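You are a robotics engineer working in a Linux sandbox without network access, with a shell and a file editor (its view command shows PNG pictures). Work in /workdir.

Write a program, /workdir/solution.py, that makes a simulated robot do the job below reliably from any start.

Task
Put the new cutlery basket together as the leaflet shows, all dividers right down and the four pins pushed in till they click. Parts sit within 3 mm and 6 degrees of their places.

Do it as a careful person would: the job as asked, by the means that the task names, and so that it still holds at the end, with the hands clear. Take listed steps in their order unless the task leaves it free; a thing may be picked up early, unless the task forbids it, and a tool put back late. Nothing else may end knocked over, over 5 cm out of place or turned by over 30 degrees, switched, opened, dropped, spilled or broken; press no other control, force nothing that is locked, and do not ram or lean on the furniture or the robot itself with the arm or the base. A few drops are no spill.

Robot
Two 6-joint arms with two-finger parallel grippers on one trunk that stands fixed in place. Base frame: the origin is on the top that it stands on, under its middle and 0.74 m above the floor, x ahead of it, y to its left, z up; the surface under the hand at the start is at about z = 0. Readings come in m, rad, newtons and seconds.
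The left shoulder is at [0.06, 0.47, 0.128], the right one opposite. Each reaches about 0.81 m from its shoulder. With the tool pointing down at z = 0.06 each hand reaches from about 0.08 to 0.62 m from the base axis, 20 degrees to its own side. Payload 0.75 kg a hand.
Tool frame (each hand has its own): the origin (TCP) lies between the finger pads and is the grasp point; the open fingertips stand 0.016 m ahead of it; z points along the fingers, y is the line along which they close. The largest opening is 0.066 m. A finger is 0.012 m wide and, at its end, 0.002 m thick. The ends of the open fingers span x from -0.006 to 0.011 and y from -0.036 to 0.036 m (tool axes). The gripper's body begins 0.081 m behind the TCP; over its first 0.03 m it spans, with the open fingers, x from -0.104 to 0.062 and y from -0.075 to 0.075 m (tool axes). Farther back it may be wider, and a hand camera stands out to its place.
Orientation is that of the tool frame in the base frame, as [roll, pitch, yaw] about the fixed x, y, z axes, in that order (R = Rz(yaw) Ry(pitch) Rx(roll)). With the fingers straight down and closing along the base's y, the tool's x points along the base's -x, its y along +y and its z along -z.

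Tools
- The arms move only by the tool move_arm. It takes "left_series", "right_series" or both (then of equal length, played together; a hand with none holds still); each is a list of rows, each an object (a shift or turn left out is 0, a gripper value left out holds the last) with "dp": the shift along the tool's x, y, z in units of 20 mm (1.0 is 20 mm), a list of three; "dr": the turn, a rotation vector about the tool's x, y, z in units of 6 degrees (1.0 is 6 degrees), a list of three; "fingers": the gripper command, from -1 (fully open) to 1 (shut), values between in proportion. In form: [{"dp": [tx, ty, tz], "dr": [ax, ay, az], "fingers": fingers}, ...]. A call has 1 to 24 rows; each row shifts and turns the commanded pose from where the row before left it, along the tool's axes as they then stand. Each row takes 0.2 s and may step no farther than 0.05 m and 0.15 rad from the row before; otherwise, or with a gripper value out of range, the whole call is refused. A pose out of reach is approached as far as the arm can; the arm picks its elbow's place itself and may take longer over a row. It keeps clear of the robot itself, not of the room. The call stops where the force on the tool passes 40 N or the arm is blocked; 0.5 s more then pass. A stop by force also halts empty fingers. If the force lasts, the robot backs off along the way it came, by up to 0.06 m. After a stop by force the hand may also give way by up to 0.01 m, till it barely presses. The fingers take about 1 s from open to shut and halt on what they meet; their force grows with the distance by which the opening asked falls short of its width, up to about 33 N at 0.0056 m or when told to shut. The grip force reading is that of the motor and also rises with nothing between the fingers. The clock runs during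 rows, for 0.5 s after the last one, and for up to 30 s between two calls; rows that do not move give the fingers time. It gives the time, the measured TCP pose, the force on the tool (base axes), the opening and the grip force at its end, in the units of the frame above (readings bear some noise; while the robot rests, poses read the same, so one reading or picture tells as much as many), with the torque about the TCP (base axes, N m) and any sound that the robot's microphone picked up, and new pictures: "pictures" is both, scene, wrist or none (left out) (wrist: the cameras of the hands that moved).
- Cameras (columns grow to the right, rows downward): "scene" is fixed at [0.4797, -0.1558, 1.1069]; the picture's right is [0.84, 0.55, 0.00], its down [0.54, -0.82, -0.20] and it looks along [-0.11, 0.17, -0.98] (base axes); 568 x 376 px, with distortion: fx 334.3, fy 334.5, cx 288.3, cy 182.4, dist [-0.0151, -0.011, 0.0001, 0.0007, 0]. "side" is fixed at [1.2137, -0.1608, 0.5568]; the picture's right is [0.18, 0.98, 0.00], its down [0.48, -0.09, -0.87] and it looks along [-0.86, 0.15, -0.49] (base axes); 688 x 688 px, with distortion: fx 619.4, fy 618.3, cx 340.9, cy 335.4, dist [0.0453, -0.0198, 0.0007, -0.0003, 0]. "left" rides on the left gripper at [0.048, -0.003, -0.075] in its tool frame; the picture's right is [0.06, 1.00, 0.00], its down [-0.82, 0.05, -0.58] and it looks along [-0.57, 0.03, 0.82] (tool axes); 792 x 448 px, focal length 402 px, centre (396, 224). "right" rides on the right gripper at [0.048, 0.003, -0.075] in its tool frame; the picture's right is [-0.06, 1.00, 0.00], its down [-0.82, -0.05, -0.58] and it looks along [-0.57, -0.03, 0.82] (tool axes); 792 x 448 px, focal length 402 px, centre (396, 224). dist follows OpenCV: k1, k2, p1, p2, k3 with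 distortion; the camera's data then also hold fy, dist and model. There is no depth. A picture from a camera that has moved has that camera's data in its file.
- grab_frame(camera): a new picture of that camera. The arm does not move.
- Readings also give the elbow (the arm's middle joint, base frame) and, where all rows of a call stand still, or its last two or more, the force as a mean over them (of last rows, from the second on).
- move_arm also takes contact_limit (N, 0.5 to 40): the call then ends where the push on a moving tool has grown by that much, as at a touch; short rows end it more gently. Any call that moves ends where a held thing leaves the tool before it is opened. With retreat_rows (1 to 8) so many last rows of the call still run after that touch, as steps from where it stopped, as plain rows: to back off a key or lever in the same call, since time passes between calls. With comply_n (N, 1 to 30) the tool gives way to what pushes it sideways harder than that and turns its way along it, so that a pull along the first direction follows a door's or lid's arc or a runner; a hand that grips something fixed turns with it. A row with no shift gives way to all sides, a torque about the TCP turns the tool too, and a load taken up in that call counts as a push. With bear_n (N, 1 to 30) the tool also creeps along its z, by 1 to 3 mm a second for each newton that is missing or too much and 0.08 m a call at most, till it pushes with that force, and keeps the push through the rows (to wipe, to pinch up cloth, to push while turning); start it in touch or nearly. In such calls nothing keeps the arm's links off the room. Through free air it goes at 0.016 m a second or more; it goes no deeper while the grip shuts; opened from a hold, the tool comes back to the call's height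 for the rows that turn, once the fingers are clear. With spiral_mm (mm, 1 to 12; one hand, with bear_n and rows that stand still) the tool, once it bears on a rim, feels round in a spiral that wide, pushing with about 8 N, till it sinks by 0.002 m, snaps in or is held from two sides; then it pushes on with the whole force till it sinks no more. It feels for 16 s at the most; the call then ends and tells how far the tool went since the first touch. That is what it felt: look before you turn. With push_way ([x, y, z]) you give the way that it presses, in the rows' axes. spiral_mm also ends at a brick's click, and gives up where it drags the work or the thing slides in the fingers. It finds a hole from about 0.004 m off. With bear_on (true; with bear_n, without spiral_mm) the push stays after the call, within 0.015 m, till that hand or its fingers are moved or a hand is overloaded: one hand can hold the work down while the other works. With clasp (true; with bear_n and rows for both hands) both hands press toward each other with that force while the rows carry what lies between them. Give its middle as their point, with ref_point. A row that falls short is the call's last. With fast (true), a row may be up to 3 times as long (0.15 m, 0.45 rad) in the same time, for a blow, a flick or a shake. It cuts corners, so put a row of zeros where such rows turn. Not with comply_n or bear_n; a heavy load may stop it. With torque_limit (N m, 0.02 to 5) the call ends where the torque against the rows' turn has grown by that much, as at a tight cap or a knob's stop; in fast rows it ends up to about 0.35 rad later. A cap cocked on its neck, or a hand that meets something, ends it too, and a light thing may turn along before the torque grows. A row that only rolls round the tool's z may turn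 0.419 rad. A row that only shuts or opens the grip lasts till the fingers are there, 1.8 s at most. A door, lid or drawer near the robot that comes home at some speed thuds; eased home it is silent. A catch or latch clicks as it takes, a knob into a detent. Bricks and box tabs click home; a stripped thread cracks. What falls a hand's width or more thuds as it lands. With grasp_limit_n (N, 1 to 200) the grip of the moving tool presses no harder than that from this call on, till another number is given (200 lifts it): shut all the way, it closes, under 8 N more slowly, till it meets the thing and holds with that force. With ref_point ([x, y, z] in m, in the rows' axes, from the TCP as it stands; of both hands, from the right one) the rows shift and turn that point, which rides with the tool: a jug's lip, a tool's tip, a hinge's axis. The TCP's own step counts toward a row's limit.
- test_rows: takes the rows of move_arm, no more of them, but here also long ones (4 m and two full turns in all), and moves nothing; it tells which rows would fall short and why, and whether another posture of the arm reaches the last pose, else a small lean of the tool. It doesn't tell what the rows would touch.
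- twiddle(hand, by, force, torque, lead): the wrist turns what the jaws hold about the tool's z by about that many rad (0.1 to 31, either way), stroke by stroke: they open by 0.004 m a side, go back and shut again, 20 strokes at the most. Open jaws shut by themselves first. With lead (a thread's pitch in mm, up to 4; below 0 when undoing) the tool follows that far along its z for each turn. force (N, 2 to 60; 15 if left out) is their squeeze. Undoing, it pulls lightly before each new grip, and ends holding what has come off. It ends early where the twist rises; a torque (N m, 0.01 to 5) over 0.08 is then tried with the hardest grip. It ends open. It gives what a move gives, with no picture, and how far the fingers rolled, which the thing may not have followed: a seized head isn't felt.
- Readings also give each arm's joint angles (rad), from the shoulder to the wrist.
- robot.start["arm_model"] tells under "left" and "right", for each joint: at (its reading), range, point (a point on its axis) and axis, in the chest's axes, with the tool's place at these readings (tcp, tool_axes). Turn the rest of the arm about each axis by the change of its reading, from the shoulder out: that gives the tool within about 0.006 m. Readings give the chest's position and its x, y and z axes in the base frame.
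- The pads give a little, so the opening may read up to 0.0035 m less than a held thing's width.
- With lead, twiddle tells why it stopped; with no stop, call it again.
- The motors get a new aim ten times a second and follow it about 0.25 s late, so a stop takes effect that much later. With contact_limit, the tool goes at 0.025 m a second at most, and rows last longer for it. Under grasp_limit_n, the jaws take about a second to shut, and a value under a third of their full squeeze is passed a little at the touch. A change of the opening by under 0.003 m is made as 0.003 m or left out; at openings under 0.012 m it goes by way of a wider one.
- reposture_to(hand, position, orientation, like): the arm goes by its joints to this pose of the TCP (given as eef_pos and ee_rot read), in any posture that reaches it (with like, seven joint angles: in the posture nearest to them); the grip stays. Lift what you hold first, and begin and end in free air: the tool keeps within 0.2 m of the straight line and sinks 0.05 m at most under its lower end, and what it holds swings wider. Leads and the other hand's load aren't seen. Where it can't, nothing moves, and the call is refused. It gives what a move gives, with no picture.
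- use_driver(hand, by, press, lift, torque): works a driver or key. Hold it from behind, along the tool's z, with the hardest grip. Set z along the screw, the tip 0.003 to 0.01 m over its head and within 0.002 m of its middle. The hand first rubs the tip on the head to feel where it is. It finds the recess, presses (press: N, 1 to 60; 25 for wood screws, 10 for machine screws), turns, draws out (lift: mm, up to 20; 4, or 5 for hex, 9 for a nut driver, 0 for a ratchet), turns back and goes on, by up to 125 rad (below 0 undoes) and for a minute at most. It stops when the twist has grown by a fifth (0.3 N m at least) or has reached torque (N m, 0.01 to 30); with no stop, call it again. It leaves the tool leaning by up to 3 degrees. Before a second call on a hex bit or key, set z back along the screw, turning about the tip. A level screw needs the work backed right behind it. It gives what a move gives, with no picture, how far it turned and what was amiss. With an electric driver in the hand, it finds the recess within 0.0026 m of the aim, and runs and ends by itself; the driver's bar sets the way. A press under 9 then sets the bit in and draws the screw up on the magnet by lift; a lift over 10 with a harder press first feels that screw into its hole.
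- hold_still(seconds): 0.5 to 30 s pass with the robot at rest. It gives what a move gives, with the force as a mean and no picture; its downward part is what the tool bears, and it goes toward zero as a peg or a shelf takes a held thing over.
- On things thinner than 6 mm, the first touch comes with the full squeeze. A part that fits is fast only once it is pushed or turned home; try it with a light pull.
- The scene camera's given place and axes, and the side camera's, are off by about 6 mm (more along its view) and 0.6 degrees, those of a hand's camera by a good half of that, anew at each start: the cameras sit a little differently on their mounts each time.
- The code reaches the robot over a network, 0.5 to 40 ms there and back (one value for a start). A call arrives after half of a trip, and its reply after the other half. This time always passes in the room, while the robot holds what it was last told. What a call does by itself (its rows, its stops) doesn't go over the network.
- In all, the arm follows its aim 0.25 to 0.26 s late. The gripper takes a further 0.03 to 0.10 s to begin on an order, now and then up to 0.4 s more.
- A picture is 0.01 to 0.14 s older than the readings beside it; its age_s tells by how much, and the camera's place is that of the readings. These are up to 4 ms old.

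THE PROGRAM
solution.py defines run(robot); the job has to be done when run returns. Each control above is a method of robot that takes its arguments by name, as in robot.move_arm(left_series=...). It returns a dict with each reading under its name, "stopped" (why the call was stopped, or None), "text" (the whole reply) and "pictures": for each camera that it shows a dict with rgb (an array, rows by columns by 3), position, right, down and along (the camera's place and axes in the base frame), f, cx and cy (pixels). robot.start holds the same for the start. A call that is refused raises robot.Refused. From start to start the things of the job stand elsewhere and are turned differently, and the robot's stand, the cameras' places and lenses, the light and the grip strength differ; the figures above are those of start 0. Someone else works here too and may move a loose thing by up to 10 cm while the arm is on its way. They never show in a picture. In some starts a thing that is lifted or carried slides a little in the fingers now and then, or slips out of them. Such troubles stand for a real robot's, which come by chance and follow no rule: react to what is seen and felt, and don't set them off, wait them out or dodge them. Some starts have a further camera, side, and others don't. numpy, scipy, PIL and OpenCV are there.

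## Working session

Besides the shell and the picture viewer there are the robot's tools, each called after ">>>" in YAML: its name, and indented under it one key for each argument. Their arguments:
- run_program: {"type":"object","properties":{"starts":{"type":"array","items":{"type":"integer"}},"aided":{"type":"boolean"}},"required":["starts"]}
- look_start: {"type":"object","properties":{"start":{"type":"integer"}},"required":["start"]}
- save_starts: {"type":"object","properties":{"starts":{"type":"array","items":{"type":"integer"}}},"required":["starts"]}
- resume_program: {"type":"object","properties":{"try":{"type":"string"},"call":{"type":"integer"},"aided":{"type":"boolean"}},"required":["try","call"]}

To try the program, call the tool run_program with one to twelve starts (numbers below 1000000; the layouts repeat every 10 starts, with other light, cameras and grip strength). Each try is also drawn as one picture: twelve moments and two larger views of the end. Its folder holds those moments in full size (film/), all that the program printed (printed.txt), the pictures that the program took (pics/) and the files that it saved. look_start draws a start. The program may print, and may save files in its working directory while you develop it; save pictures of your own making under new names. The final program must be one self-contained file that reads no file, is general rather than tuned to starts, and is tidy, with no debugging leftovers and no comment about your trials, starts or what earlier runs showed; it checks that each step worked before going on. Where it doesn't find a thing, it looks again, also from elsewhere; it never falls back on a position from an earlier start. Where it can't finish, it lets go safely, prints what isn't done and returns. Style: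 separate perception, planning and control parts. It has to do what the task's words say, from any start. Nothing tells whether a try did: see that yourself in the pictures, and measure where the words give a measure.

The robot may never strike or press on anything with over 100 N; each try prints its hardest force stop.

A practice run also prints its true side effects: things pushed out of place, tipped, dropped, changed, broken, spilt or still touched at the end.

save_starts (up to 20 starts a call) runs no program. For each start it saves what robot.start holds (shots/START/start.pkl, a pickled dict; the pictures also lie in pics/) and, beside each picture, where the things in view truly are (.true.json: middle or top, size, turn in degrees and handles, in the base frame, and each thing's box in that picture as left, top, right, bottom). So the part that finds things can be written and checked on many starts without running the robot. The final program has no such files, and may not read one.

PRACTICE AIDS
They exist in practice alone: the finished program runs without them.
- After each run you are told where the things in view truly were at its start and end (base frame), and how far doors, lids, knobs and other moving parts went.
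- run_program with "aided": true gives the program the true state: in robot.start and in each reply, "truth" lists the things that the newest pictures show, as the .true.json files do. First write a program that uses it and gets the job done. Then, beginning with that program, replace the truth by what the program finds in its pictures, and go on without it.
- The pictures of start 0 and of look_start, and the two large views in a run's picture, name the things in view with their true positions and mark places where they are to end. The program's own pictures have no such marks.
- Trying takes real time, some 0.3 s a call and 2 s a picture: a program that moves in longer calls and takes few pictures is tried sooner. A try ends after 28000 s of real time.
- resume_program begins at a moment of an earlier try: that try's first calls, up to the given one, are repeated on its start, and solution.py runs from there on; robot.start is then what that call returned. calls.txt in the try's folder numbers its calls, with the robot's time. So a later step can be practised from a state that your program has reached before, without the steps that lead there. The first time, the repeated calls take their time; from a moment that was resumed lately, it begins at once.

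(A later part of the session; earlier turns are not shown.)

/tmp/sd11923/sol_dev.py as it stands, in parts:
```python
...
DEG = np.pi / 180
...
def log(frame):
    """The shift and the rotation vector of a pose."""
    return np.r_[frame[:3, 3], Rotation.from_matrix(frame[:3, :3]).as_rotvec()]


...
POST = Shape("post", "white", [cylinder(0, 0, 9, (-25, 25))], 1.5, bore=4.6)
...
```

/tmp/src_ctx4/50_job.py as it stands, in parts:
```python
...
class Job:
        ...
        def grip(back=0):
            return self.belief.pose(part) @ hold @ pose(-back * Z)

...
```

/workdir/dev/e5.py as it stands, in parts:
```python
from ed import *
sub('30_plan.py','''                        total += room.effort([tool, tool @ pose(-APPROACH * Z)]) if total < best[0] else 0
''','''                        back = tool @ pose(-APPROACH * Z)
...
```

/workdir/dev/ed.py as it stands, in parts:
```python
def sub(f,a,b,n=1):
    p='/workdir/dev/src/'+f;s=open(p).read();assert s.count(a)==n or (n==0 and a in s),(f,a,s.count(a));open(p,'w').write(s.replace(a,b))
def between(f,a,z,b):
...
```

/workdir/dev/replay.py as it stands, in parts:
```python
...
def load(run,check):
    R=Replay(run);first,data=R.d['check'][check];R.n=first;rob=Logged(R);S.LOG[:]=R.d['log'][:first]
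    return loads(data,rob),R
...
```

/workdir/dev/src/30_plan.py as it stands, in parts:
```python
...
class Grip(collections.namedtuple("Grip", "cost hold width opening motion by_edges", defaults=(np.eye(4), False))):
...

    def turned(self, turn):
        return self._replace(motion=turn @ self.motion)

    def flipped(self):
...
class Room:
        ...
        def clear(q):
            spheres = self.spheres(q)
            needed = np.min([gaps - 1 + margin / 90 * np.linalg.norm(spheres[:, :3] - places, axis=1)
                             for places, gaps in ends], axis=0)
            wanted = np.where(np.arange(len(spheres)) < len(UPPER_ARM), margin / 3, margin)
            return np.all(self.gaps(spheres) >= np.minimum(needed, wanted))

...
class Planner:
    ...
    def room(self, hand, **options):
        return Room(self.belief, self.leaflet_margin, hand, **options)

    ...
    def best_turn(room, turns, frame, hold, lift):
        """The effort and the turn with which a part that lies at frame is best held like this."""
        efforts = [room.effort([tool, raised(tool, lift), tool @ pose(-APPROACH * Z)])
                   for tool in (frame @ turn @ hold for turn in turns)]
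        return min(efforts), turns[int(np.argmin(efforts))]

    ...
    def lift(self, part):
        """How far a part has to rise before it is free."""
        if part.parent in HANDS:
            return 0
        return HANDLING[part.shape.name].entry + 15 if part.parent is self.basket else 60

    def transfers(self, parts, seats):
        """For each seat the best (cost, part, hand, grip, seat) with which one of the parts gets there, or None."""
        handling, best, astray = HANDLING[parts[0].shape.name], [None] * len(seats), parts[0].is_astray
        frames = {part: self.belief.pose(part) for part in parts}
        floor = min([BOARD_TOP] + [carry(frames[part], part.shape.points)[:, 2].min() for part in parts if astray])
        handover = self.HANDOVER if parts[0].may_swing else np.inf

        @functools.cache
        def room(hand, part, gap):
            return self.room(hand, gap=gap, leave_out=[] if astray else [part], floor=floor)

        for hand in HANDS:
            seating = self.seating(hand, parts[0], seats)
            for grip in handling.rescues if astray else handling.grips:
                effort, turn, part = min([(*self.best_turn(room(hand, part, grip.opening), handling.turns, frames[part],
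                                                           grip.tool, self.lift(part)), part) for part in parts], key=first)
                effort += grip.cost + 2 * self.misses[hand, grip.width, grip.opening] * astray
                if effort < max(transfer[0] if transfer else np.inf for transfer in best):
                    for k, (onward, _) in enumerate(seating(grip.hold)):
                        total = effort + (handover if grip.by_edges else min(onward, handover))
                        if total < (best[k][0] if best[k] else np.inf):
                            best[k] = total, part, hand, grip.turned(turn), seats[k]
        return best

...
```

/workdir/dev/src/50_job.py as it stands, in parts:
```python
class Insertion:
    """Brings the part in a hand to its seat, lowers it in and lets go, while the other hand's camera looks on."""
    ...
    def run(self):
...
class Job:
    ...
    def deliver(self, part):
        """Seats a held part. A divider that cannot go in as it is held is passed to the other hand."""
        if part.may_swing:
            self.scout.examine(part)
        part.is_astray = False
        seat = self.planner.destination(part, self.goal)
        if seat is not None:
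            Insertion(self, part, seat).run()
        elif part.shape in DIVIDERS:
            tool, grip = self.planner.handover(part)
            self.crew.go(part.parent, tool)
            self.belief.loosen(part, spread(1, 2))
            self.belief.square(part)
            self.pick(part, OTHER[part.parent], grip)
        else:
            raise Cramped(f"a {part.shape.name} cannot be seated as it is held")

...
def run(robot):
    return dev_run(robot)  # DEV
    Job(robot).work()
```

```bash
cd /workdir && cat dev/src/10_models.py dev/src/05_dev.py dev/x_res.py dev/build.py
```

```text
# ======================================================================================
# Models: the parts of the kit and the robot's arms
# ======================================================================================

def box(x, y, z):
    """A solid from three (low, high) spans: middle, half sizes and a flag for round."""
    spans = np.array([x, y, z], float)
    return np.r_[spans.mean(1), np.ptp(spans, axis=1) / 2, 0]


def cylinder(x, y, radius, z):
    return np.array([x, y, np.mean(z), radius, radius, np.ptp(z) / 2, 1])


def distances(local, solids):
    """Signed distances of points (solid, point, xyz), each in its solid's own frame."""
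    half, is_round = solids[:, None, 3:6], solids[:, None, 6] > 0
    over = np.abs(local) - half
    over[..., 0] = np.where(is_round, np.hypot(local[..., 0], local[..., 1]) - half[..., 0], over[..., 0])
    over[..., 1] = np.where(is_round, -1e3, over[..., 1])
    return np.linalg.norm(np.maximum(over, 0), axis=-1) + np.minimum(over.max(-1), 0)


class Shape:
    """A rigid thing made of boxes and upright cylinders, with sample points along its edges."""

    def __init__(self, name, colour, solids, spacing, bore=0):
        self.name, self.colour, self.solids = name, colour, np.array(solids)
        self.half = (np.abs(self.solids[:, :3]) + self.solids[:, 3:6]).max(0)
        self.is_round = bool(self.solids[:, 6].all())
        samples = np.concatenate([self._edge_samples(solid, spacing) for solid in self.solids])
        for face in (2, 3):
            samples = samples[self.gaps(samples[:, 0] + 0.3 * samples[:, face]) > 0.1]
        if bore:
            mouths = self._edge_samples(cylinder(0, 0, bore, (-self.half[2], self.half[2])), spacing)
            samples = np.concatenate([samples, mouths[mouths[:, 2, 2] != 0] * np.array([1, 1, 1, -1])[:, None]])
        self.points, self.tangents, self.face_a, self.face_b = samples.transpose(1, 0, 2)

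    def gaps(self, points):
        return distances(points - self.solids[:, None, :3], self.solids).min(0)

    def skin(self):
        """Points spread evenly over the open surface, in random order, and the normals there."""
        points = np.random.default_rng(0).uniform(-self.half - 1, self.half + 1, (200000, 3))
        points = points[np.abs(self.gaps(points) - 0.25) < 0.2][:2000]
        normals = unit(np.transpose([self.gaps(points + 0.01 * axis) - self.gaps(points) for axis in (X, Y, Z)]))
        is_open = self.gaps(points + 6 * normals) > 2
        return (points - 0.25 * normals)[is_open], normals[is_open]

    @staticmethod
    def _edge_samples(solid, spacing):
        """Rows of point, tangent and the normals of the two faces that meet there."""
        if solid[6]:
            angles = np.arange(40) * np.pi / 20
            corners = np.c_[np.cos(angles), np.sin(angles), 0 * angles] * solid[3] * 1.001
        else:
            corners = np.array([[1, 1, 0], [-1, 1, 0], [-1, -1, 0], [1, -1, 0]]) * solid[3:6]
        sides = np.roll(corners, -1, axis=0) - corners
        normals = unit(np.cross(sides, Z))
        up = solid[5] * Z
        rows = []
        for k, corner in enumerate(corners + solid[:3]):
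            for start, span, face_a, face_b in ((corner + up, sides[k], Z, normals[k]),
                                                (corner - up, sides[k], -Z, normals[k]),
                                                (corner - up, 2 * up, normals[k - 1], normals[k])):
                count = max(1, round(np.linalg.norm(span) / (spacing if face_a[2] else min(spacing, 2.5))))
                rows += [(start + span * (i + 0.5) / count, unit(span), face_a, face_b) for i in range(count)]
        return np.array(rows)


def divider(name, colour, half_length, cuts, cut_side):
    """A plate 4 mm thick and 50 mm high with half-height cuts in its upper (1) or lower (-1) edge."""
    ends = [-half_length, *[cut + side for cut in cuts for side in (-2.5, 2.5)], half_length]
    teeth = [box(ends[i:i + 2], (-2, 2), (0, 25 * cut_side)) for i in range(0, len(ends), 2)]
    return Shape(name, colour, [box((-half_length, half_length), (-2, 2), (0, -25 * cut_side)), *teeth], 2.5)


def frame_solids(thickness, radius, z, lift=0):
    """Four straight sides joined by four round corners, as the basket and its rim have."""
    x, y, t = *CORNERS[0], thickness / 2
    return ([box((-x, x), (s * y - t, s * y + t), (z[0] + lift, z[1])) for s in (-1, 1)]
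            + [box((s * x - t, s * x + t), (-y, y), (z[0] + lift, z[1])) for s in (-1, 1)]
            + [cylinder(*corner, radius, z) for corner in CORNERS])


# The basket's own frame lies under its middle, with x along its long sides.
CORNERS = np.array([(135, 105), (-135, 105), (-135, -105), (135, -105)], float)
LONG_SLOTS, SHORT_SLOTS = (-51.5, 0, 51.5), (-66.5, 0, 66.5)
BOARD_TOP, FLOOR_TOP, WALL_TOP = 12, 5, 60
HOLE_PITCH = np.array([11.9, 11.85])
FLOOR_HOLES = np.array([(*(HOLE_PITCH * (i, j + 0.5)), FLOOR_TOP) for i in range(-10, 11) for j in range(-8, 8)])

BASKET = Shape("basket", "grey", frame_solids(4, 13.4, (0, WALL_TOP))
               + [box((-135, 135), (-105, 105), (0, FLOOR_TOP))], 4)
LONG = divider("long divider", "blue", 132, SHORT_SLOTS, 1)
SHORT = divider("short divider", "yellow", 102, LONG_SLOTS, -1)
DIVIDERS = LONG, SHORT
POST = Shape("post", "white", [cylinder(0, 0, 9, (-25, 25))], 1.5, bore=4.6)
RIM = Shape("rim", "green", frame_solids(6, 13.5, (-10, 10), 2), 5)
PIN = Shape("pin", "red", [cylinder(0, 0, 8.4, (42.3, 44)), cylinder(0, 0, 10, (32, 42.3)),
                           cylinder(0, 0, 3.8, (-44, 32))], 1.5)

# Things to keep clear of. The leaflet leans back from its lower edge, which lies along its x.
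LEAFLET = Shape("leaflet", "grey", [box((-210, 210), (-2, 2), (0, 305))], 100)
LEAFLET_LEAN = pose(turn=-29.5 * DEG * X)
TRUNK = Shape("trunk", "grey", [cylinder(0, 0, 24, (0, 1000)), cylinder(0, 0, 50, (0, 110))], 1000)
CLIPS = Shape("clips", "wood", [box((x - 8, x + 8), (y - 3, y + 3), (-25, -9)) for x in (-80, 80) for y in (-6, 6)], 100)
HOLDERS = {LONG: CLIPS, SHORT: CLIPS, POST: Shape("peg", "wood", [cylinder(0, 0, 5, (-25, -9))], 100),
           PIN: Shape("block", "wood", [cylinder(0, 0, 21, (-44, -12))], 100)}
END_FOR_END = pose(turn=np.pi * X)


class Linkage:
    """The six joints of one arm: waist, shoulder, elbow, forearm roll, wrist pitch, wrist roll."""
    JOINTS = [0, 1, 3, 4, 5, 6]
    CRANK, UPPER, FORE, HAND = 59.6, 300, 300, 199.8

    def __init__(self, start, hand):
        model = start["arm_model"][hand]
        self.sense = np.sign(model["axis"][0][2])
        self.shoulder = 1000 * (np.array(start["chest position"]) + model["point"][1])
        self.limits = np.array(model["range"])[self.JOINTS]
        self.axes = [self.sense * Z, Y, Y, self.sense * Z, Y, self.sense * Z]
        self.links = np.array([0 * Z, (self.CRANK, 0, self.UPPER), 0 * Z, self.FORE * Z, 0 * Z, self.HAND * Z])

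    def forward(self, q):
        """The tool's pose, and a point and the axis of each joint."""
        turn, place, points, axes = np.eye(3), self.shoulder, [], []
        for angle, axis, link in zip(q, self.axes, self.links):
            points.append(place)
            axes.append(turn @ axis)
            turn = turn @ rot(angle * axis)
            place = place + turn @ link
        return pose(place, turn), np.array(points), np.array(axes)

    def jacobian(self, q, about):
        """How each joint shifts and turns a point that rides with the tool."""
        _, points, axes = self.forward(q)
        return np.vstack([np.cross(axes, about - points).T, axes.T])

    def inverse(self, tool):
        """The joint angles for a pose of the tool, elbow up, or None if it is out of reach."""
        wrist = tool[:3, 3] - self.HAND * tool[:3, 2] - self.shoulder
        upper, crank = np.hypot(self.CRANK, self.UPPER), np.arctan2(self.CRANK, self.UPPER)
        cosine = (wrist @ wrist - upper ** 2 - self.FORE ** 2) / (2 * upper * self.FORE)
        if abs(cosine) >= 1:
            return None
        bend, waist = np.arccos(cosine), heading(wrist)
        shoulder = (np.arctan2(np.hypot(*wrist[:2]), wrist[2]) - crank
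                    - np.arctan2(self.FORE * np.sin(bend), upper + self.FORE * cosine))
        rest = (rot(waist * Z) @ rot((shoulder + bend + crank) * Y)).T @ tool[:3, :3]
        roll, pitch, spin = heading(rest[:2, 2]), np.arccos(np.clip(rest[2, 2], -1, 1)), heading(rest[2] * (-1, 1, 0))
        return np.array([waist * self.sense, shoulder, bend + crank, roll * self.sense, pitch, spin * self.sense])

    def extension(self, q):
        """How far the wrist stands out from the waist's axis."""
        return self.UPPER * np.sin(q[1]) + self.CRANK * np.cos(q[1]) + self.FORE * np.sin(q[1] + q[2])

    def weight_torques(self, q):
        """The torque (N m) that the arm's own weight puts on each joint."""
        tool, points, axes = self.forward(q)
        torques = np.zeros(6)
        for middle, mass, joints in (((points[1] + points[2]) / 2, 0.8, 2), ((points[2] + points[4]) / 2, 0.7, 3),
                                     (0.6 * points[4] + 0.4 * tool[:3, 3], 0.9, 6)):
            lever = (middle - points[:joints]) / 1000
            torques[:joints] += 9.81 * mass * (lever[:, 0] * axes[:joints, 1] - lever[:, 1] * axes[:joints, 0])
        return torques


FINGERTIP, FINGER_WIDTH = 16, 12


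def block(x, y, z):
    return np.array(list(itertools.product(x, y, z)), float)


def finger_hulls(gap):
    """Corner points of the convex pieces of both fingers, in the tool's frame."""
    blade = np.vstack([block((-4.5, 6), (-0.3, 2), [17.5]), block((-20, 26), (-0.3, 43), [-81])])
    root = block((-25, 31), (5, 50), (-81, -51))
    return [(piece + Y * gap / 2) * (1, side, 1) for side in (-1, 1) for piece in (blade, root)]


GRIPPER_HULLS = [block((-30, 30), (-78, 78), (-78, -125)), block((-104, 62), (-28, 28), (-72, -135))]
import pickle, os, sys, time, traceback, io
np.set_printoptions(precision=1, suppress=True, linewidth=200)
BF = pose((350, -46, 12), 135 * DEG * Z)
NOTES, SERVO, LAST, LOG = [], [], {}, []
RESUME = STOP = None
HOOK = {}
T0 = time.time()
def note(*words):
    NOTES.append("%d " % len(LOG) + " ".join(str(w) for w in words))
    if os.environ.get("LOUD"): print(NOTES[-1])
def where(T):
    l = log(inv(BF) @ T)
    return "(%.0f,%.0f,%.0f|%.0f)" % (l[0], l[1], l[2] + 12, l[5] / DEG)
def digits(shares):
    return "[" + " ".join("%s%d" % (h[0], 100 * s) for h, s in shares.items()) + "]"
def seen(job, views, part, found):
    note("   see", "".join(v.hand[0] for v in views), part.shape.name[:2], digits(found[part]), " ".join(p.shape.name[:2] + "".join(str(min(9, int(f[v.hand] * 10))) if v.hand in f else "-" for v in views) for p, f in found.items() if f and p is not part))
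    if "seen" in HOOK: HOOK["seen"](job, views, part, found)
class Logged:
    def __init__(self, robot):
        self._r, self.start, self.Refused = robot, robot.start, robot.Refused
    def __getattr__(self, name):
        def call(**kw):
            r = getattr(self._r, name)(**kw)
            s = dict(r)
            if r.get("pictures"): s["pictures"] = {c: {k: v for k, v in p.items() if k != "rgb"} for c, p in r["pictures"].items()}
            LOG.append((name, kw, s)); LAST.update(s)
            ex = [l for l in r.get("text", "").split("\n") if l and not l.startswith(("t:", "left_", "right_", "chest", "left joints", "right joints", "hardest press", "stops so far"))]
            if ex and name != "grab_frame": note("!!", ex)
            return r
        return call
def dumps(job):
    G = globals()
    names = {id(v): k for k, v in G.items() if isinstance(v, Shape) or (isinstance(v, type) and v.__module__ == Part.__module__)}
    names.update({id(h): "STEPS[%d]" % k for k, h in enumerate(STEPS)}); names[id(job.scout.robot)] = "robot"
    class P(pickle.Pickler):
        def persistent_id(self, o): return names.get(id(o))
    f = io.BytesIO(); P(f).dump(job); return f.getvalue()
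def loads(data, robot):
    class U(pickle.Unpickler):
        def persistent_load(self, n): return robot if n == "robot" else eval(n, globals())
    job = U(io.BytesIO(data)).load()
    if not hasattr(job, "nudges"): job.nudges, job.planner.rng, job.scout.basket_shares = 0, np.random.default_rng(0), {}
    return job
CHECK = {}
class Stop(BaseException): pass
def checkpoint(job, handling):
    n = len(LOG) + (RESUME[1] if RESUME else 0)
    if n in CHECK: return
    CHECK[n] = (len(LOG), dumps(job)); note("CHECKPOINT", n, "%.0fs" % (time.time() - T0))
    if STOP and STOP(job, handling): raise Stop()
def dev_run(robot):
    robot = Logged(robot)
    start = dict(robot.start); job = None
    try:
        if isinstance(RESUME, list):
            def miss(r):
                d = pickle.load(open("/workdir/runs/%s/log.pkl" % r[0], "rb")); s = [e[2] for e in d["log"][:d["check"][r[1]][0]] if "t" in e[2]][-1]
                return sum(np.linalg.norm(np.subtract(s[h + "_eef_pos"], start[h + "_eef_pos"])) for h in HANDS) + abs(s["t"] - start["t"]) / 1e3
            globals()["RESUME"] = min(RESUME, key=miss)
        if RESUME:
            job = loads(pickle.load(open("/workdir/runs/%s/log.pkl" % RESUME[0], "rb"))["check"][RESUME[1]][1], robot)
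            if "PATCH" in HOOK: HOOK["PATCH"](job)
        else:
            job = Job(robot)
        job.work()
    except Stop:
        note("stop")
    except BaseException:
        note(traceback.format_exc()[-1200:])
    if not os.environ.get("REPLAY"):
        pickle.dump(dict(start=start, log=LOG, servo=SERVO, check=CHECK, resume=RESUME), open("log.pkl", "wb"))
        open("notes.txt", "w").write("\n".join(NOTES) + "\n")
        print(NOTES[-1][-600:], "\n%d calls %d pictures %.0f s" % (len(LOG), sum(n == "grab_frame" for n, _, _ in LOG), time.time() - T0))
    return job
RESUME=[("025_start105",109),("025_start105",168)]
def STOP(job,h): return h.shape is SHORT
HOOK["PATCH"]=lambda job: job.scout.allow_for_touch(True)
import glob,sys,re,os
D=os.path.dirname(os.path.abspath(__file__))
def source(dev=True):
    out=[]
    for f in sorted(glob.glob(D+'/'+os.environ.get('SRC','src')+'/*.py')):
        if 'dev' in os.path.basename(f) and not dev: continue
        s=open(f).read().strip('\n')
        if not dev:
            s='\n'.join(l for l in s.split('\n') if not l.rstrip().endswith('# DEV')).strip('\n')
            s=re.sub(r'\n\n\n+(?= )','\n\n',s);s=re.sub(r'\n{4,}','\n\n\n',s)
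        out.append(s)
    return '\n\n\n'.join(out)+'\n'
if __name__=='__main__':
    open(D+'/../solution.py','w').write(source('final' not in sys.argv)+''.join('\n\n'+open(a).read() for a in sys.argv[1:] if a.endswith('.py')))
```

```bash
cd /workdir/dev && cat > /tmp/e.py <<'EOF'
import sys; sys.path.insert(0,'/workdir/dev')
from ed import *
sub('30_plan.py','''    def turned(self, turn):
        return self._replace(motion=turn @ self.motion)
''','''    def suits(self, frame):
        """Whether the grip may be used on a part at a pose: one that stands on its edge, as in clips, is never tipped."""
        return abs(self.motion[2, 1]) < 0.01 or abs(frame[2, 1]) > np.sin(20 * DEG)

    def turned(self, turn):
        return self._replace(motion=turn @ self.motion)
''')
sub('30_plan.py','''                effort, turn, part = min([(*self.best_turn(room(hand, part, grip.opening), handling.turns, frames[part],
                                                           grip.tool, self.lift(part)), part) for part in parts], key=first)
''','''                pickups = [(*self.best_turn(room(hand, part, grip.opening), handling.turns, frames[part], grip.tool,
                                            self.lift(part)), part) for part in parts if grip.suits(frames[part])]
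                effort, turn, part = min(pickups, key=first, default=(np.inf, None, None))
''')
sub('50_job.py','''            Insertion(self, part, seat).run()
''','''            Insertion(self, part, seat).run()
            self.planner.misses.clear()
''')
EOF
cat ed.py; python3 /tmp/e.py && cat > x_res.py <<'EOF'
RESUME=[("029_start131",334)]
def STOP(job,h): return h.shape is POST
EOF
python3 -c "
import pickle
d=pickle.load(open('/workdir/runs/029_start131/log.pkl','rb')); print(sorted(d['check'])[:30])"; cd /workdir && python3 dev/build.py dev/x_res.py && sed -n 333,335p runs/029_start131/notes.txt | cut -c1-150
```

```text
def sub(f,a,b,n=1):
    p='/workdir/dev/src/'+f;s=open(p).read();assert s.count(a)==n or (n==0 and a in s),(f,a,s.count(a));open(p,'w').write(s.replace(a,b))
def between(f,a,z,b):
    """replace from a up to (not including) z"""
    p='/workdir/dev/src/'+f;s=open(p).read();assert s.count(a)==1,(f,a,s.count(a));i=s.index(a);j=s.index(z,i+1) if z else len(s);open(p,'w').write(s[:i]+b+s[j:])
[0, 15, 41, 51, 74, 94, 125, 134, 161, 181, 196, 215, 245, 253, 278, 288, 315, 334, 346, 359, 387, 417, 447, 487, 506, 522, 550, 568, 614, 625]
346 CHECKPOINT 346 955s
346 short divider right (-394,-25,36|90) -> [-66.5   0. ] tilt 21 (4, 40, array([-26.,   0.,  19.,   0., 170.,   0.]))
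346   move right 12 (-364,11,104|31)
```

```bash
cd /workdir && cat dev/src/40_control.py dev/src/24_tracker.py
```

```text
# ======================================================================================
# Control: soft joints with friction, driven through the rows of move_arm
# ======================================================================================

class Arm:
    """Moves one arm to true joint angles, leading each joint by what its sag and friction take."""
    STIFFNESS = np.array([45, 265, 230, 10, 40, 10])
    SAG = np.array([0, 3.0, 2.6, 0, 0, 0]) * 1e-3
    SCATTER = np.array([2.0, 2.5, 2.5, 1.5, 2.0, 1.5]) * 1e-3
    FULL_OPENING = 66

    def __init__(self, robot, belief, hand):
        self.robot, self.belief, self.hand, self.link = robot, belief, hand, belief.links[hand]
        self.centre, self.band = np.zeros(6), np.array([4, 12, 8, 3.5, 4.5, 4.5]) * 1e-3
        self.command, self.clicks = None, 0

    def call(self, tool, **arguments):
        """Uses one of the robot's tools. After a stop the robot's command is no longer known."""
        try:
            reply = tool(**arguments)
        except self.robot.Refused as refusal:
            self.command = None
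            raise Trouble(f"the {self.hand} arm refused: {refusal}") from refusal
        self.belief.read(reply)
        self.clicks += any(sound in str(reply.get("heard")) for sound in ("snap", "click"))
        if reply["stopped"] or "out of reach" in reply["text"]:
            self.command = None
            raise Trouble(f"the {self.hand} arm was stopped: {reply['stopped'] or 'out of reach'}")
        if any(f"{self.hand} {link} leant on" in reply["text"] for link in ("upper arm", "forearm")):
            raise Brushed(f"the {self.hand} arm brushed against something")

    def neutral(self, q):
        """The command under which the joints would stand at q if they had no friction."""
        reading = q - self.belief.joint_errors(self.hand, q - self.belief.joint_errors(self.hand, q)[0])[0]
        return reading - self.SAG * self.link.weight_torques(reading) + self.centre

    def lead(self):
        return self.command - self.neutral(self.belief.angles(self.hand))

    def take_over(self):
        """Gives the arm a known command, a little above where it stands, unless it has one."""
        if self.command is None:
            now = self.belief.angles(self.hand)
            self.command = self.neutral(now - (0, 0.04, 0, 0, 0, 0))
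            tool = self.link.forward(self.command)[0]
            with contextlib.suppress(Trouble):
                self.call(self.robot.reposture_to, hand=self.hand, position=(tool[:3, 3] / 1000).tolist(),
                          orientation=Rotation.from_matrix(tool[:3, :3]).as_euler("xyz").tolist(),
                          like=np.insert(now, 2, 0).tolist())
        if self.command is None:
            self.command = self.belief.q[self.hand]

    def send(self, commands, pause=1):
        """Sends commands for the joints as rows."""
        rows, tool = [], self.link.forward(self.command)[0]
        for before, command in zip([self.command, *commands], commands):
            way = np.linalg.norm(log(inv(tool) @ self.link.forward(command)[0]).reshape(2, 3), axis=1)
            for q in np.linspace(before, command, int((way / (40, 0.13)).max()) + 2)[1:]:
                after = self.link.forward(q)[0]
                step, tool = log(inv(tool) @ after), after
                rows.append({"dp": (step[:3] / 20).tolist(), "dr": (step[3:] / (6 * DEG)).tolist()})
        rows += [{"dp": [0, 0, 0]}] * pause
        self.command = commands[-1]
        for first in range(0, len(rows), 24):
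            self.call(self.robot.move_arm, **{self.hand + "_series": rows[first:first + 24]})

    def follow(self, path, free=True):
        """Goes through postures. In free air, it learns the sag and the friction from where it ends."""
        self.take_over()
        q, lead = self.belief.angles(self.hand), np.clip(self.lead(), -1.3 * self.band, 1.3 * self.band)
        way, commands = np.zeros(6), []
        for goal in path:
            moves = np.abs(goal - q) > 0.0007
            way, q = np.where(moves, np.sign(goal - q), way), np.where(moves, goal, q)
            commands.append(self.neutral(q) + np.where(way, way * self.band, lead))
        before = self.belief.q[self.hand]  # DEV
        self.send(commands)
        SERVO.append((self.hand, free, before, self.belief.q[self.hand], self.command, way, self.centre, self.band, q - self.belief.angles(self.hand)))  # DEV
        if free:
            miss = np.clip(self.lead() - way * self.band, -0.008, 0.008) * np.abs(way)
            self.centre = np.clip(self.centre + 0.35 * miss, -0.025, 0.025)
            self.band = np.clip(self.band + 0.15 * way * miss, 0.001, 0.02)

    def slide(self, tool, free=True):
        """Goes to a pose of the tool along a straight line."""
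        self.take_over()
        start = self.belief.pose(self.hand)
        motion = log(inv(start) @ tool)
        shares = np.linspace(0, 1, int(np.linalg.norm(motion[:3]) / 8 + np.linalg.norm(motion[3:]) / 0.05) + 2)[1:]
        path = [self.link.inverse(start @ pose(*(share * motion).reshape(2, 3))) for share in shares]
        if any(q is None for q in path):
            raise Trouble(f"the {self.hand} arm does not reach far enough")
        self.follow(path, free)

    def rise(self, height):
        """Raises the tool straight up or, where the arm is too short for that, by a nod of the shoulder."""
        self.take_over()
        q, tool = self.belief.angles(self.hand), raised(self.belief.pose(self.hand), height)
        if self.link.inverse(tool) is None:
            self.follow([q - np.eye(6)[1] * height / np.linalg.norm(tool[:3, 3] - self.link.shoulder)], free=False)
        else:
            self.slide(tool, free=False)

    def error(self, tool, focus, slack):
        """How far a frame that rides with the tool is from where a pose of the tool would put it, in slacks."""
        return log(inv(self.belief.pose(self.hand) @ focus) @ tool @ focus) / slack

    def settle(self, tool, focus, slack, tries=8):
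        """Works off the error in small steps, each with those joints that promise the least; gives what is left."""
        for _ in range(tries):
            error, q = self.error(tool, focus, slack), self.belief.angles(self.hand)
            if np.linalg.norm(error) < 0.8:
                break
            frame = self.belief.pose(self.hand) @ focus
            slopes = np.kron(np.eye(2), frame[:3, :3].T) @ self.link.jacobian(q, frame[:3, 3]) / slack[:, None]
            options = []
            for joints in itertools.product((0, 1), repeat=6):
                used = slopes * joints
                step = np.linalg.solve(used.T @ used + np.eye(6) / 0.08 ** 2, used.T @ error)
                options.append((np.sum((error - used @ step) ** 2) + 0.5 * np.sum((used * self.SCATTER) ** 2), step))
            step = min(options, key=first)[1]
            if np.abs(step).max() < 0.001:
                break
            self.follow([q + step])
        note("   settle", _, self.error(tool, focus, slack))  # DEV
        return np.linalg.norm(self.error(tool, focus, slack))

    def push(self, tool, force):
        """Aims at a pose of the tool and, beyond it, at a force (N, base axes) on the fingertips."""
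        self.take_over()
        q = self.link.inverse(tool)
        torques = force @ self.link.jacobian(q, carry(tool, FINGERTIP * Z))[:3] / 1000
        lead = torques / self.STIFFNESS + np.tanh(torques / self.STIFFNESS / 0.004) * self.band
        self.send(list(np.linspace(self.command, self.neutral(q) + lead, 3)[1:]), pause=2)

    def fingers(self, opening):
        """Opens or shuts the fingers. They do so even where the robot gives up its command for the arm."""
        with contextlib.suppress(Trouble):
            self.call(self.robot.move_arm, **{self.hand + "_series": [{"fingers": 1 - 2 * opening / self.FULL_OPENING}]})

    def let_go(self, opening):
        """Opens the fingers, draws them back and opens them all the way."""
        self.fingers(opening)
        self.slide(self.belief.pose(self.hand) @ pose(-APPROACH * Z))
        self.fingers(self.FULL_OPENING)

    def is_empty(self):
        """Whether the fingers have shut on nothing."""
        return self.belief.gap[self.hand] < 1


class Crew:
    """Moves both arms along planned routes, each clear of the other."""

    def __init__(self, robot, belief, planner):
        self.belief, self.planner = belief, planner
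        self.arms = {hand: Arm(robot, belief, hand) for hand in HANDS}

    def route(self, hand, goal):
        return self.planner.room(hand, other_arm=self.planner.body(OTHER[hand])).route(self.belief.angles(hand), goal)

    def move(self, hand, goal):
        """Takes an arm to a posture, round the other arm."""
        if np.abs(goal - self.belief.angles(hand)).max() < 0.01:
            return
        self.arms[hand].take_over()
        path = self.route(hand, goal)
        if path is None:
            raise Trouble(f"there is no clear way for the {hand} arm")
        note("  move", hand, len(path), where(self.belief.links[hand].forward(goal)[0]))  # DEV
        self.arms[hand].follow(path)

    def rest(self, hand):
        """Draws an arm back and up, then swings it away from the work."""
        rest = self.planner.rest(hand)
        with contextlib.suppress(Trouble):
            self.move(hand, np.r_[self.belief.angles(hand)[0], rest[1:]])
        self.move(hand, rest)

    def go(self, hand, *tools):
        """Takes the tool to the first pose, with the other arm out of the way of all unless it holds something."""
        room, other = self.planner.room(hand), OTHER[hand]
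        postures = [self.belief.links[hand].inverse(tool) for tool in tools]
        if any(q is None for q in postures):
            raise Trouble(f"the {hand} arm does not reach far enough")
        sweep = self.planner.body(hand, room.steps([self.belief.angles(hand), *postures])[1:])
        if not self.belief.held(other) and (
                sphere_gaps(sweep, self.planner.body(other)).min() < Room.ARM_MARGIN + 10 or not self.route(hand, postures[0])):
            self.move(other, self.planner.rest(other))
        self.move(hand, postures[0])

    def watch(self, hands, points, onward=(), **wishes):
        """Aims the camera of one of the hands at some points; gives that hand, or None.

        onward: postures that the other arm is going to take.
        """
        options = []
        for hand in hands:
            other = self.planner.body(OTHER[hand], [self.belief.angles(OTHER[hand]), *onward])
            options += [(cost, hand, q) for cost, q in self.planner.viewpoints(hand, points, other, **wishes)[:3]]
        for cost, hand, q in sorted(options, key=first):
            note("  watch", hand, round(cost, 1))  # DEV
            with contextlib.suppress(Trouble):
                self.move(hand, q)
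                return hand
        return None
class Tracker:
    """Fits the known parts into the hand cameras' pictures and feeds the result to the filter."""
    SEEN, SURE = 0.5, 0.7  # the share of its expected features that shows a known part, and a new one

    def __init__(self, belief):
        self.belief = belief
        self.rng = np.random.default_rng(0)

    def scene(self, view):
        to_camera = inv(self.belief.pose((view.hand, "eye")))
        return Solids([(part, to_camera @ self.belief.pose(part)) for part in self.belief.parts])

    @staticmethod
    def clues(view, part, frame, scene, cov):
        edges = edge_clues(view, part, frame, scene, cov)
        return Clues.join(edges, hole_clues(view, frame, scene)) if part.shape is BASKET else edges

    @classmethod
    def is_seen(cls, shares):
        return max(shares.values(), default=0) > cls.SEEN

    def refresh(self, view):
        view.frame = self.belief.pose((view.hand, "eye"))
        view.mask_arms(self.belief)

    def fit(self, view, part, start=None):
        """Updates the filter from one part in one picture, if need be from a given pose in the camera's frame.

        Gives the share of the expected features that were found, or None if the picture cannot tell.
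        """
        found = [None]

        def measure(number, frame, mean, cov):
            if start is not None and number < 3:
                matrix = np.diag([1e2] * 3 + [1e6] * 3)
                return matrix, matrix @ log(inv(frame) @ start)
            wide = number == 0
            if view.shows(carry(frame, part.shape.points[::3])).sum() < 4:
                return None
            clues = self.clues(view, part, frame, self.scene(view), cov if wide else 0 * cov)
            if len(clues.slopes) < (12 if part.parent == view.hand else 18):
                return None
            motion, is_clear = clues.consensus(mean, cov, self.rng) if wide else (np.zeros(6), True)
            matrix, vector, agreement = clues.evidence(motion, mean, cov)
            if agreement.mean() > 0.4 and not is_clear:
                return None
            found[0] = min(agreement.mean(), 1.2 * clues.weakest(agreement) if part.shape in (BASKET, *DIVIDERS) else 1)
            return (matrix, vector) if found[0] > (0.2 if wide else self.SEEN) else None

        taken = self.belief.update(part, (view.hand, "eye"), measure, 3 if start is None else 5)
        return found[0] if taken or (found[0] or 0) <= 0.2 else min(found[0], self.SEEN)

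    def refit(self, view, part, sigma):
        """Tries whether a part has moved by about sigma; gives its share if it is surely found, else changes nothing."""
        state, start = self.belief.save(), self.by_holes(view, part, 1) if part.shape is BASKET else None
        if start is not None:
            sigma = np.maximum(sigma, np.abs(log(inv(self.belief.relative(part, (view.hand, "eye"))[0]) @ start)))
        self.belief.loosen(part, sigma)
        before = self.belief.pose(part)  # DEV
        share = self.fit(view, part, start)
        if (share or 0) > self.SURE:
            note("   refit", part.shape.name, log(inv(before) @ self.belief.pose(part)) / spread(1, 1))  # DEV
            return share
        self.belief.restore(state)
        return None

    def seek(self, views, part, sigma, shares):
        """Looks for a part within about sigma, which may be far; gives better shares or else the given ones.

        A part of a telling colour is sought by its silhouette first, and a fallen divider also the other way up.
        """
        latest, is_seen = {view.hand: view for view in views}.items(), self.is_seen(shares)
        if part.shape.colour not in TINTS:
            sigma = np.minimum(sigma, spread(12, 6))
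            return {hand: share for hand, view in latest if not is_seen and (share := self.refit(view, part, sigma))} or shares
        silhouettes = Silhouettes(views, part.shape, self.belief.solids([part]))
        before, corners, state = self.belief.pose(part), self.belief.corners(part), self.belief.save()
        _, frame = max((silhouettes.search(before, self.belief.axes(part), sigma, self.rng) for _ in range(2)), key=first)

        def merit():
            return 0.1 * silhouettes.cuts_show(self.belief.pose(part)) if part.may_swing else 0

        options = [(merit() + 0.1, shares, state)] if shares else []
        for trial in [frame, frame @ END_FOR_END][:1 + part.may_swing]:
            self.belief.reset(part, part.parent, inv(self.belief.pose(part.parent)) @ trial, np.minimum(sigma, spread(4, 3)))
            found = {hand: share for hand, view in latest if (share := self.fit(view, part)) is not None}
            note("   seek", part.shape.name, log(inv(before) @ self.belief.pose(part)) / spread(1, 1), digits(shares), digits(found), "%.2f" % merit())  # DEV
            if self.is_seen(found) and (not is_seen or np.abs(self.belief.corners(part) - corners).max() > 2):
                options.append((merit(), found, self.belief.save()))
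            self.belief.restore(state)
        common = [hand for hand, _ in latest if all(hand in found for _, found, _ in options)]
        _, shares, state = max(options, default=(0, shares, state),
                               key=lambda option: option[0] + np.mean([option[1][hand] for hand in common or option[1]]))
        self.belief.restore(state)
        return shares

    def fit_all(self, view, basket):
        """Fits the basket, then the best known parts first; gives their shares and the mean for those not held."""
        def doubt(part):
            return part is not basket, np.trace(self.belief.doubt(part, (view.hand, "eye"))[:3, :3])

        shares = {part: self.fit(view, part) for part in sorted(self.belief.parts, key=doubt)}
        shares = {part: share for part, share in shares.items() if share is not None}
        landmarks = [share for part, share in shares.items() if part.parent not in HANDS]
        return shares, np.mean(landmarks) if len(landmarks) > 1 else 1

    def track(self, views, basket):
        """Gives each part's share of found features by hand. Where most parts seem to have moved, the camera is doubted."""
        found = {part: {} for part in self.belief.parts}
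        for view in views:
            self.refresh(view)
            before = self.belief.save()
            shares, support = self.fit_all(view, basket)
            if support < self.SEEN:
                after = self.belief.save()
                self.belief.restore(before)
                self.belief.loosen_joints(view.hand)
                others, support = self.fit_all(view, basket)
                note("   camera doubted", view.hand, round(support, 2))  # DEV
                if support > self.SURE:
                    shares = others
                else:
                    self.belief.restore(after)
            for part, share in {basket: None, **shares}.items():
                if (share or 0) <= self.SEEN and part.parent is None:
                    share = self.refit(view, part, spread((5, 5, 0.3), (0.2, 0.2, 1.5))) or share
                if share is not None:
                    found[part][view.hand] = share
                    part.is_checked = share > self.SURE or (part.is_checked and (share > 0.3 or part.parent is not None))
            self.refresh(view)
        LAST["found"] = found  # DEV
        return found

    def by_holes(self, view, basket, reach):
        """The basket's pose in a camera's frame, sought up to so many holes off; None unless it is certain."""
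        frame = self.belief.relative(basket, (view.hand, "eye"))[0]
        pattern = hole_pattern(view, frame)
        if pattern is None:
            return None
        pixels, places = pattern
        for _ in range(6):
            slopes = np.vstack([line_slopes(view, frame, places, np.tile(normal, (len(places), 1)))
                                for normal in np.eye(2)])
            misses = (pixels - view.pixels(carry(frame, places))).T.ravel()
            frame = frame @ pose(*np.linalg.lstsq(slopes, misses, rcond=None)[0].reshape(2, 3))
        built = [(part, self.belief.relative(part, basket)[0]) for part in self.belief.parts if part.parent or part is basket]
        ranking = []
        for step in itertools.product(range(-reach, reach + 1), repeat=2):
            shift = np.r_[step * HOLE_PITCH, 0]
            strays = (np.abs(places - shift)[:, :2] > CORNERS[0] - 2).any(1).sum()
            if strays < 0.05 * len(places):
                trial = frame @ pose(shift)
                clues = self.clues(view, basket, trial, Solids([(part, trial @ at) for part, at in built]), np.zeros((6, 6)))
                agreement = clues.agreement(np.zeros(6), 1.2).max(1)
                score = (agreement[clues.is_edge] - 0.4).sum() + (agreement[~clues.is_edge] - 0.7).sum() - strays
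                ranking.append((score, trial))
        ranking.sort(key=first, reverse=True)
        note("lock", [round(entry[0]) for entry in ranking[:3]])  # DEV
        if ranking and ranking[0][0] > 20 + max([0] + [score for score, _ in ranking[1:]]):
            return ranking[0][1]
        return None

    def lock_on(self, view, basket):
        """Finds the basket in a picture whose camera is known only roughly; tells whether that is certain."""
        self.refresh(view)
        start = self.by_holes(view, basket, 5)
        basket.is_checked = start is not None and (self.fit(view, basket, start) or 0) > self.SEEN
        return basket.is_checked
```

```bash
cd /workdir/dev && cat > x_res.py <<'EOF'
RESUME=[("029_start131",346)]
def STOP(job,h): return h.shape is POST
EOF
cd /workdir && python3 dev/build.py dev/x_res.py && sed -n '344,347p' runs/029_start131/calls.txt | cut -c1-120
```

```text
344 603.5 s grab_frame
345 608.5 s move_arm
346 608.5 s grab_frame
347 641.6 s move_arm
```

>>> resume_program:
  try: "029_start131"
  call: 346

```text
start 131: the program ran to its end; ended at 706 s after 52 calls; force stops 0; side effects: basket post1 is still touched; picture: runs/030_start131/film.png
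truly, at the start (base frame, m): long divider middle [0.506, -0.159, 0.037], turned -135.0 degrees; long divider middle [0.535, -0.189, 0.037], turned -135.0 degrees; long divider middle [0.565, -0.219, 0.037], turned -135.0 degrees; short divider middle [0.595, -0.248, 0.037], turned -135.0 degrees; short divider middle [0.624, -0.278, 0.037], turned -135.0 degrees; short divider middle [0.654, -0.308, 0.037], turned -135.0 degrees; basket rim middle [0.161, 0.186, 0.022], turned -135.0 degrees; corner post middle [0.221, 0.193, 0.037], turned 135.0 degrees; corner post middle [0.154, 0.126, 0.037], turned 135.0 degrees; corner post middle [0.167, 0.246, 0.037], turned 135.0 degrees; corner post middle [0.1, 0.179, 0.037], turned 135.0 degrees; locking pin middle [0.53, 0.007, 0.056], turned 135.0 degrees; locking pin middle [0.488, 0.049, 0.056], turned 135.0 degrees; locking pin middle [0.445, 0.092, 0.056], turned 135.0 degrees; locking pin middle [0.403, 0.134, 0.056], turned 135.0 degrees; basket bottom middle [0.35, -0.046, 0.042], turned 135.0 degrees
truly, at the end (base frame, m): long divider middle [0.386, -0.009, 0.042], turned -45.0 degrees; long divider middle [0.35, -0.046, 0.042], turned -45.0 degrees; long divider middle [0.314, -0.082, 0.042], turned -45.0 degrees; short divider middle [0.303, 0.001, 0.042], turned -135.0 degrees; short divider middle [0.35, -0.045, 0.042], turned -135.0 degrees; short divider middle [0.397, -0.093, 0.042], turned -135.0 degrees; basket rim middle [0.161, 0.186, 0.022], turned -135.0 degrees; corner post middle [0.221, 0.193, 0.037], turned 135.0 degrees; corner post middle [0.154, 0.126, 0.094], turned 134.0 degrees; corner post middle [0.167, 0.246, 0.037], turned 135.0 degrees; corner post middle [0.1, 0.179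, 0.037], turned 135.0 degrees; locking pin middle [0.53, 0.007, 0.056], turned 135.0 degrees; locking pin middle [0.488, 0.049, 0.056], turned 135.0 degrees; locking pin middle [0.446, 0.092, 0.056], turned 135.0 degrees; locking pin middle [0.403, 0.134, 0.056], turned 135.0 degrees; basket bottom middle [0.35, -0.046, 0.042], turned 135.0 degrees
52 stop 
52 calls 15 pictures 844 s
```

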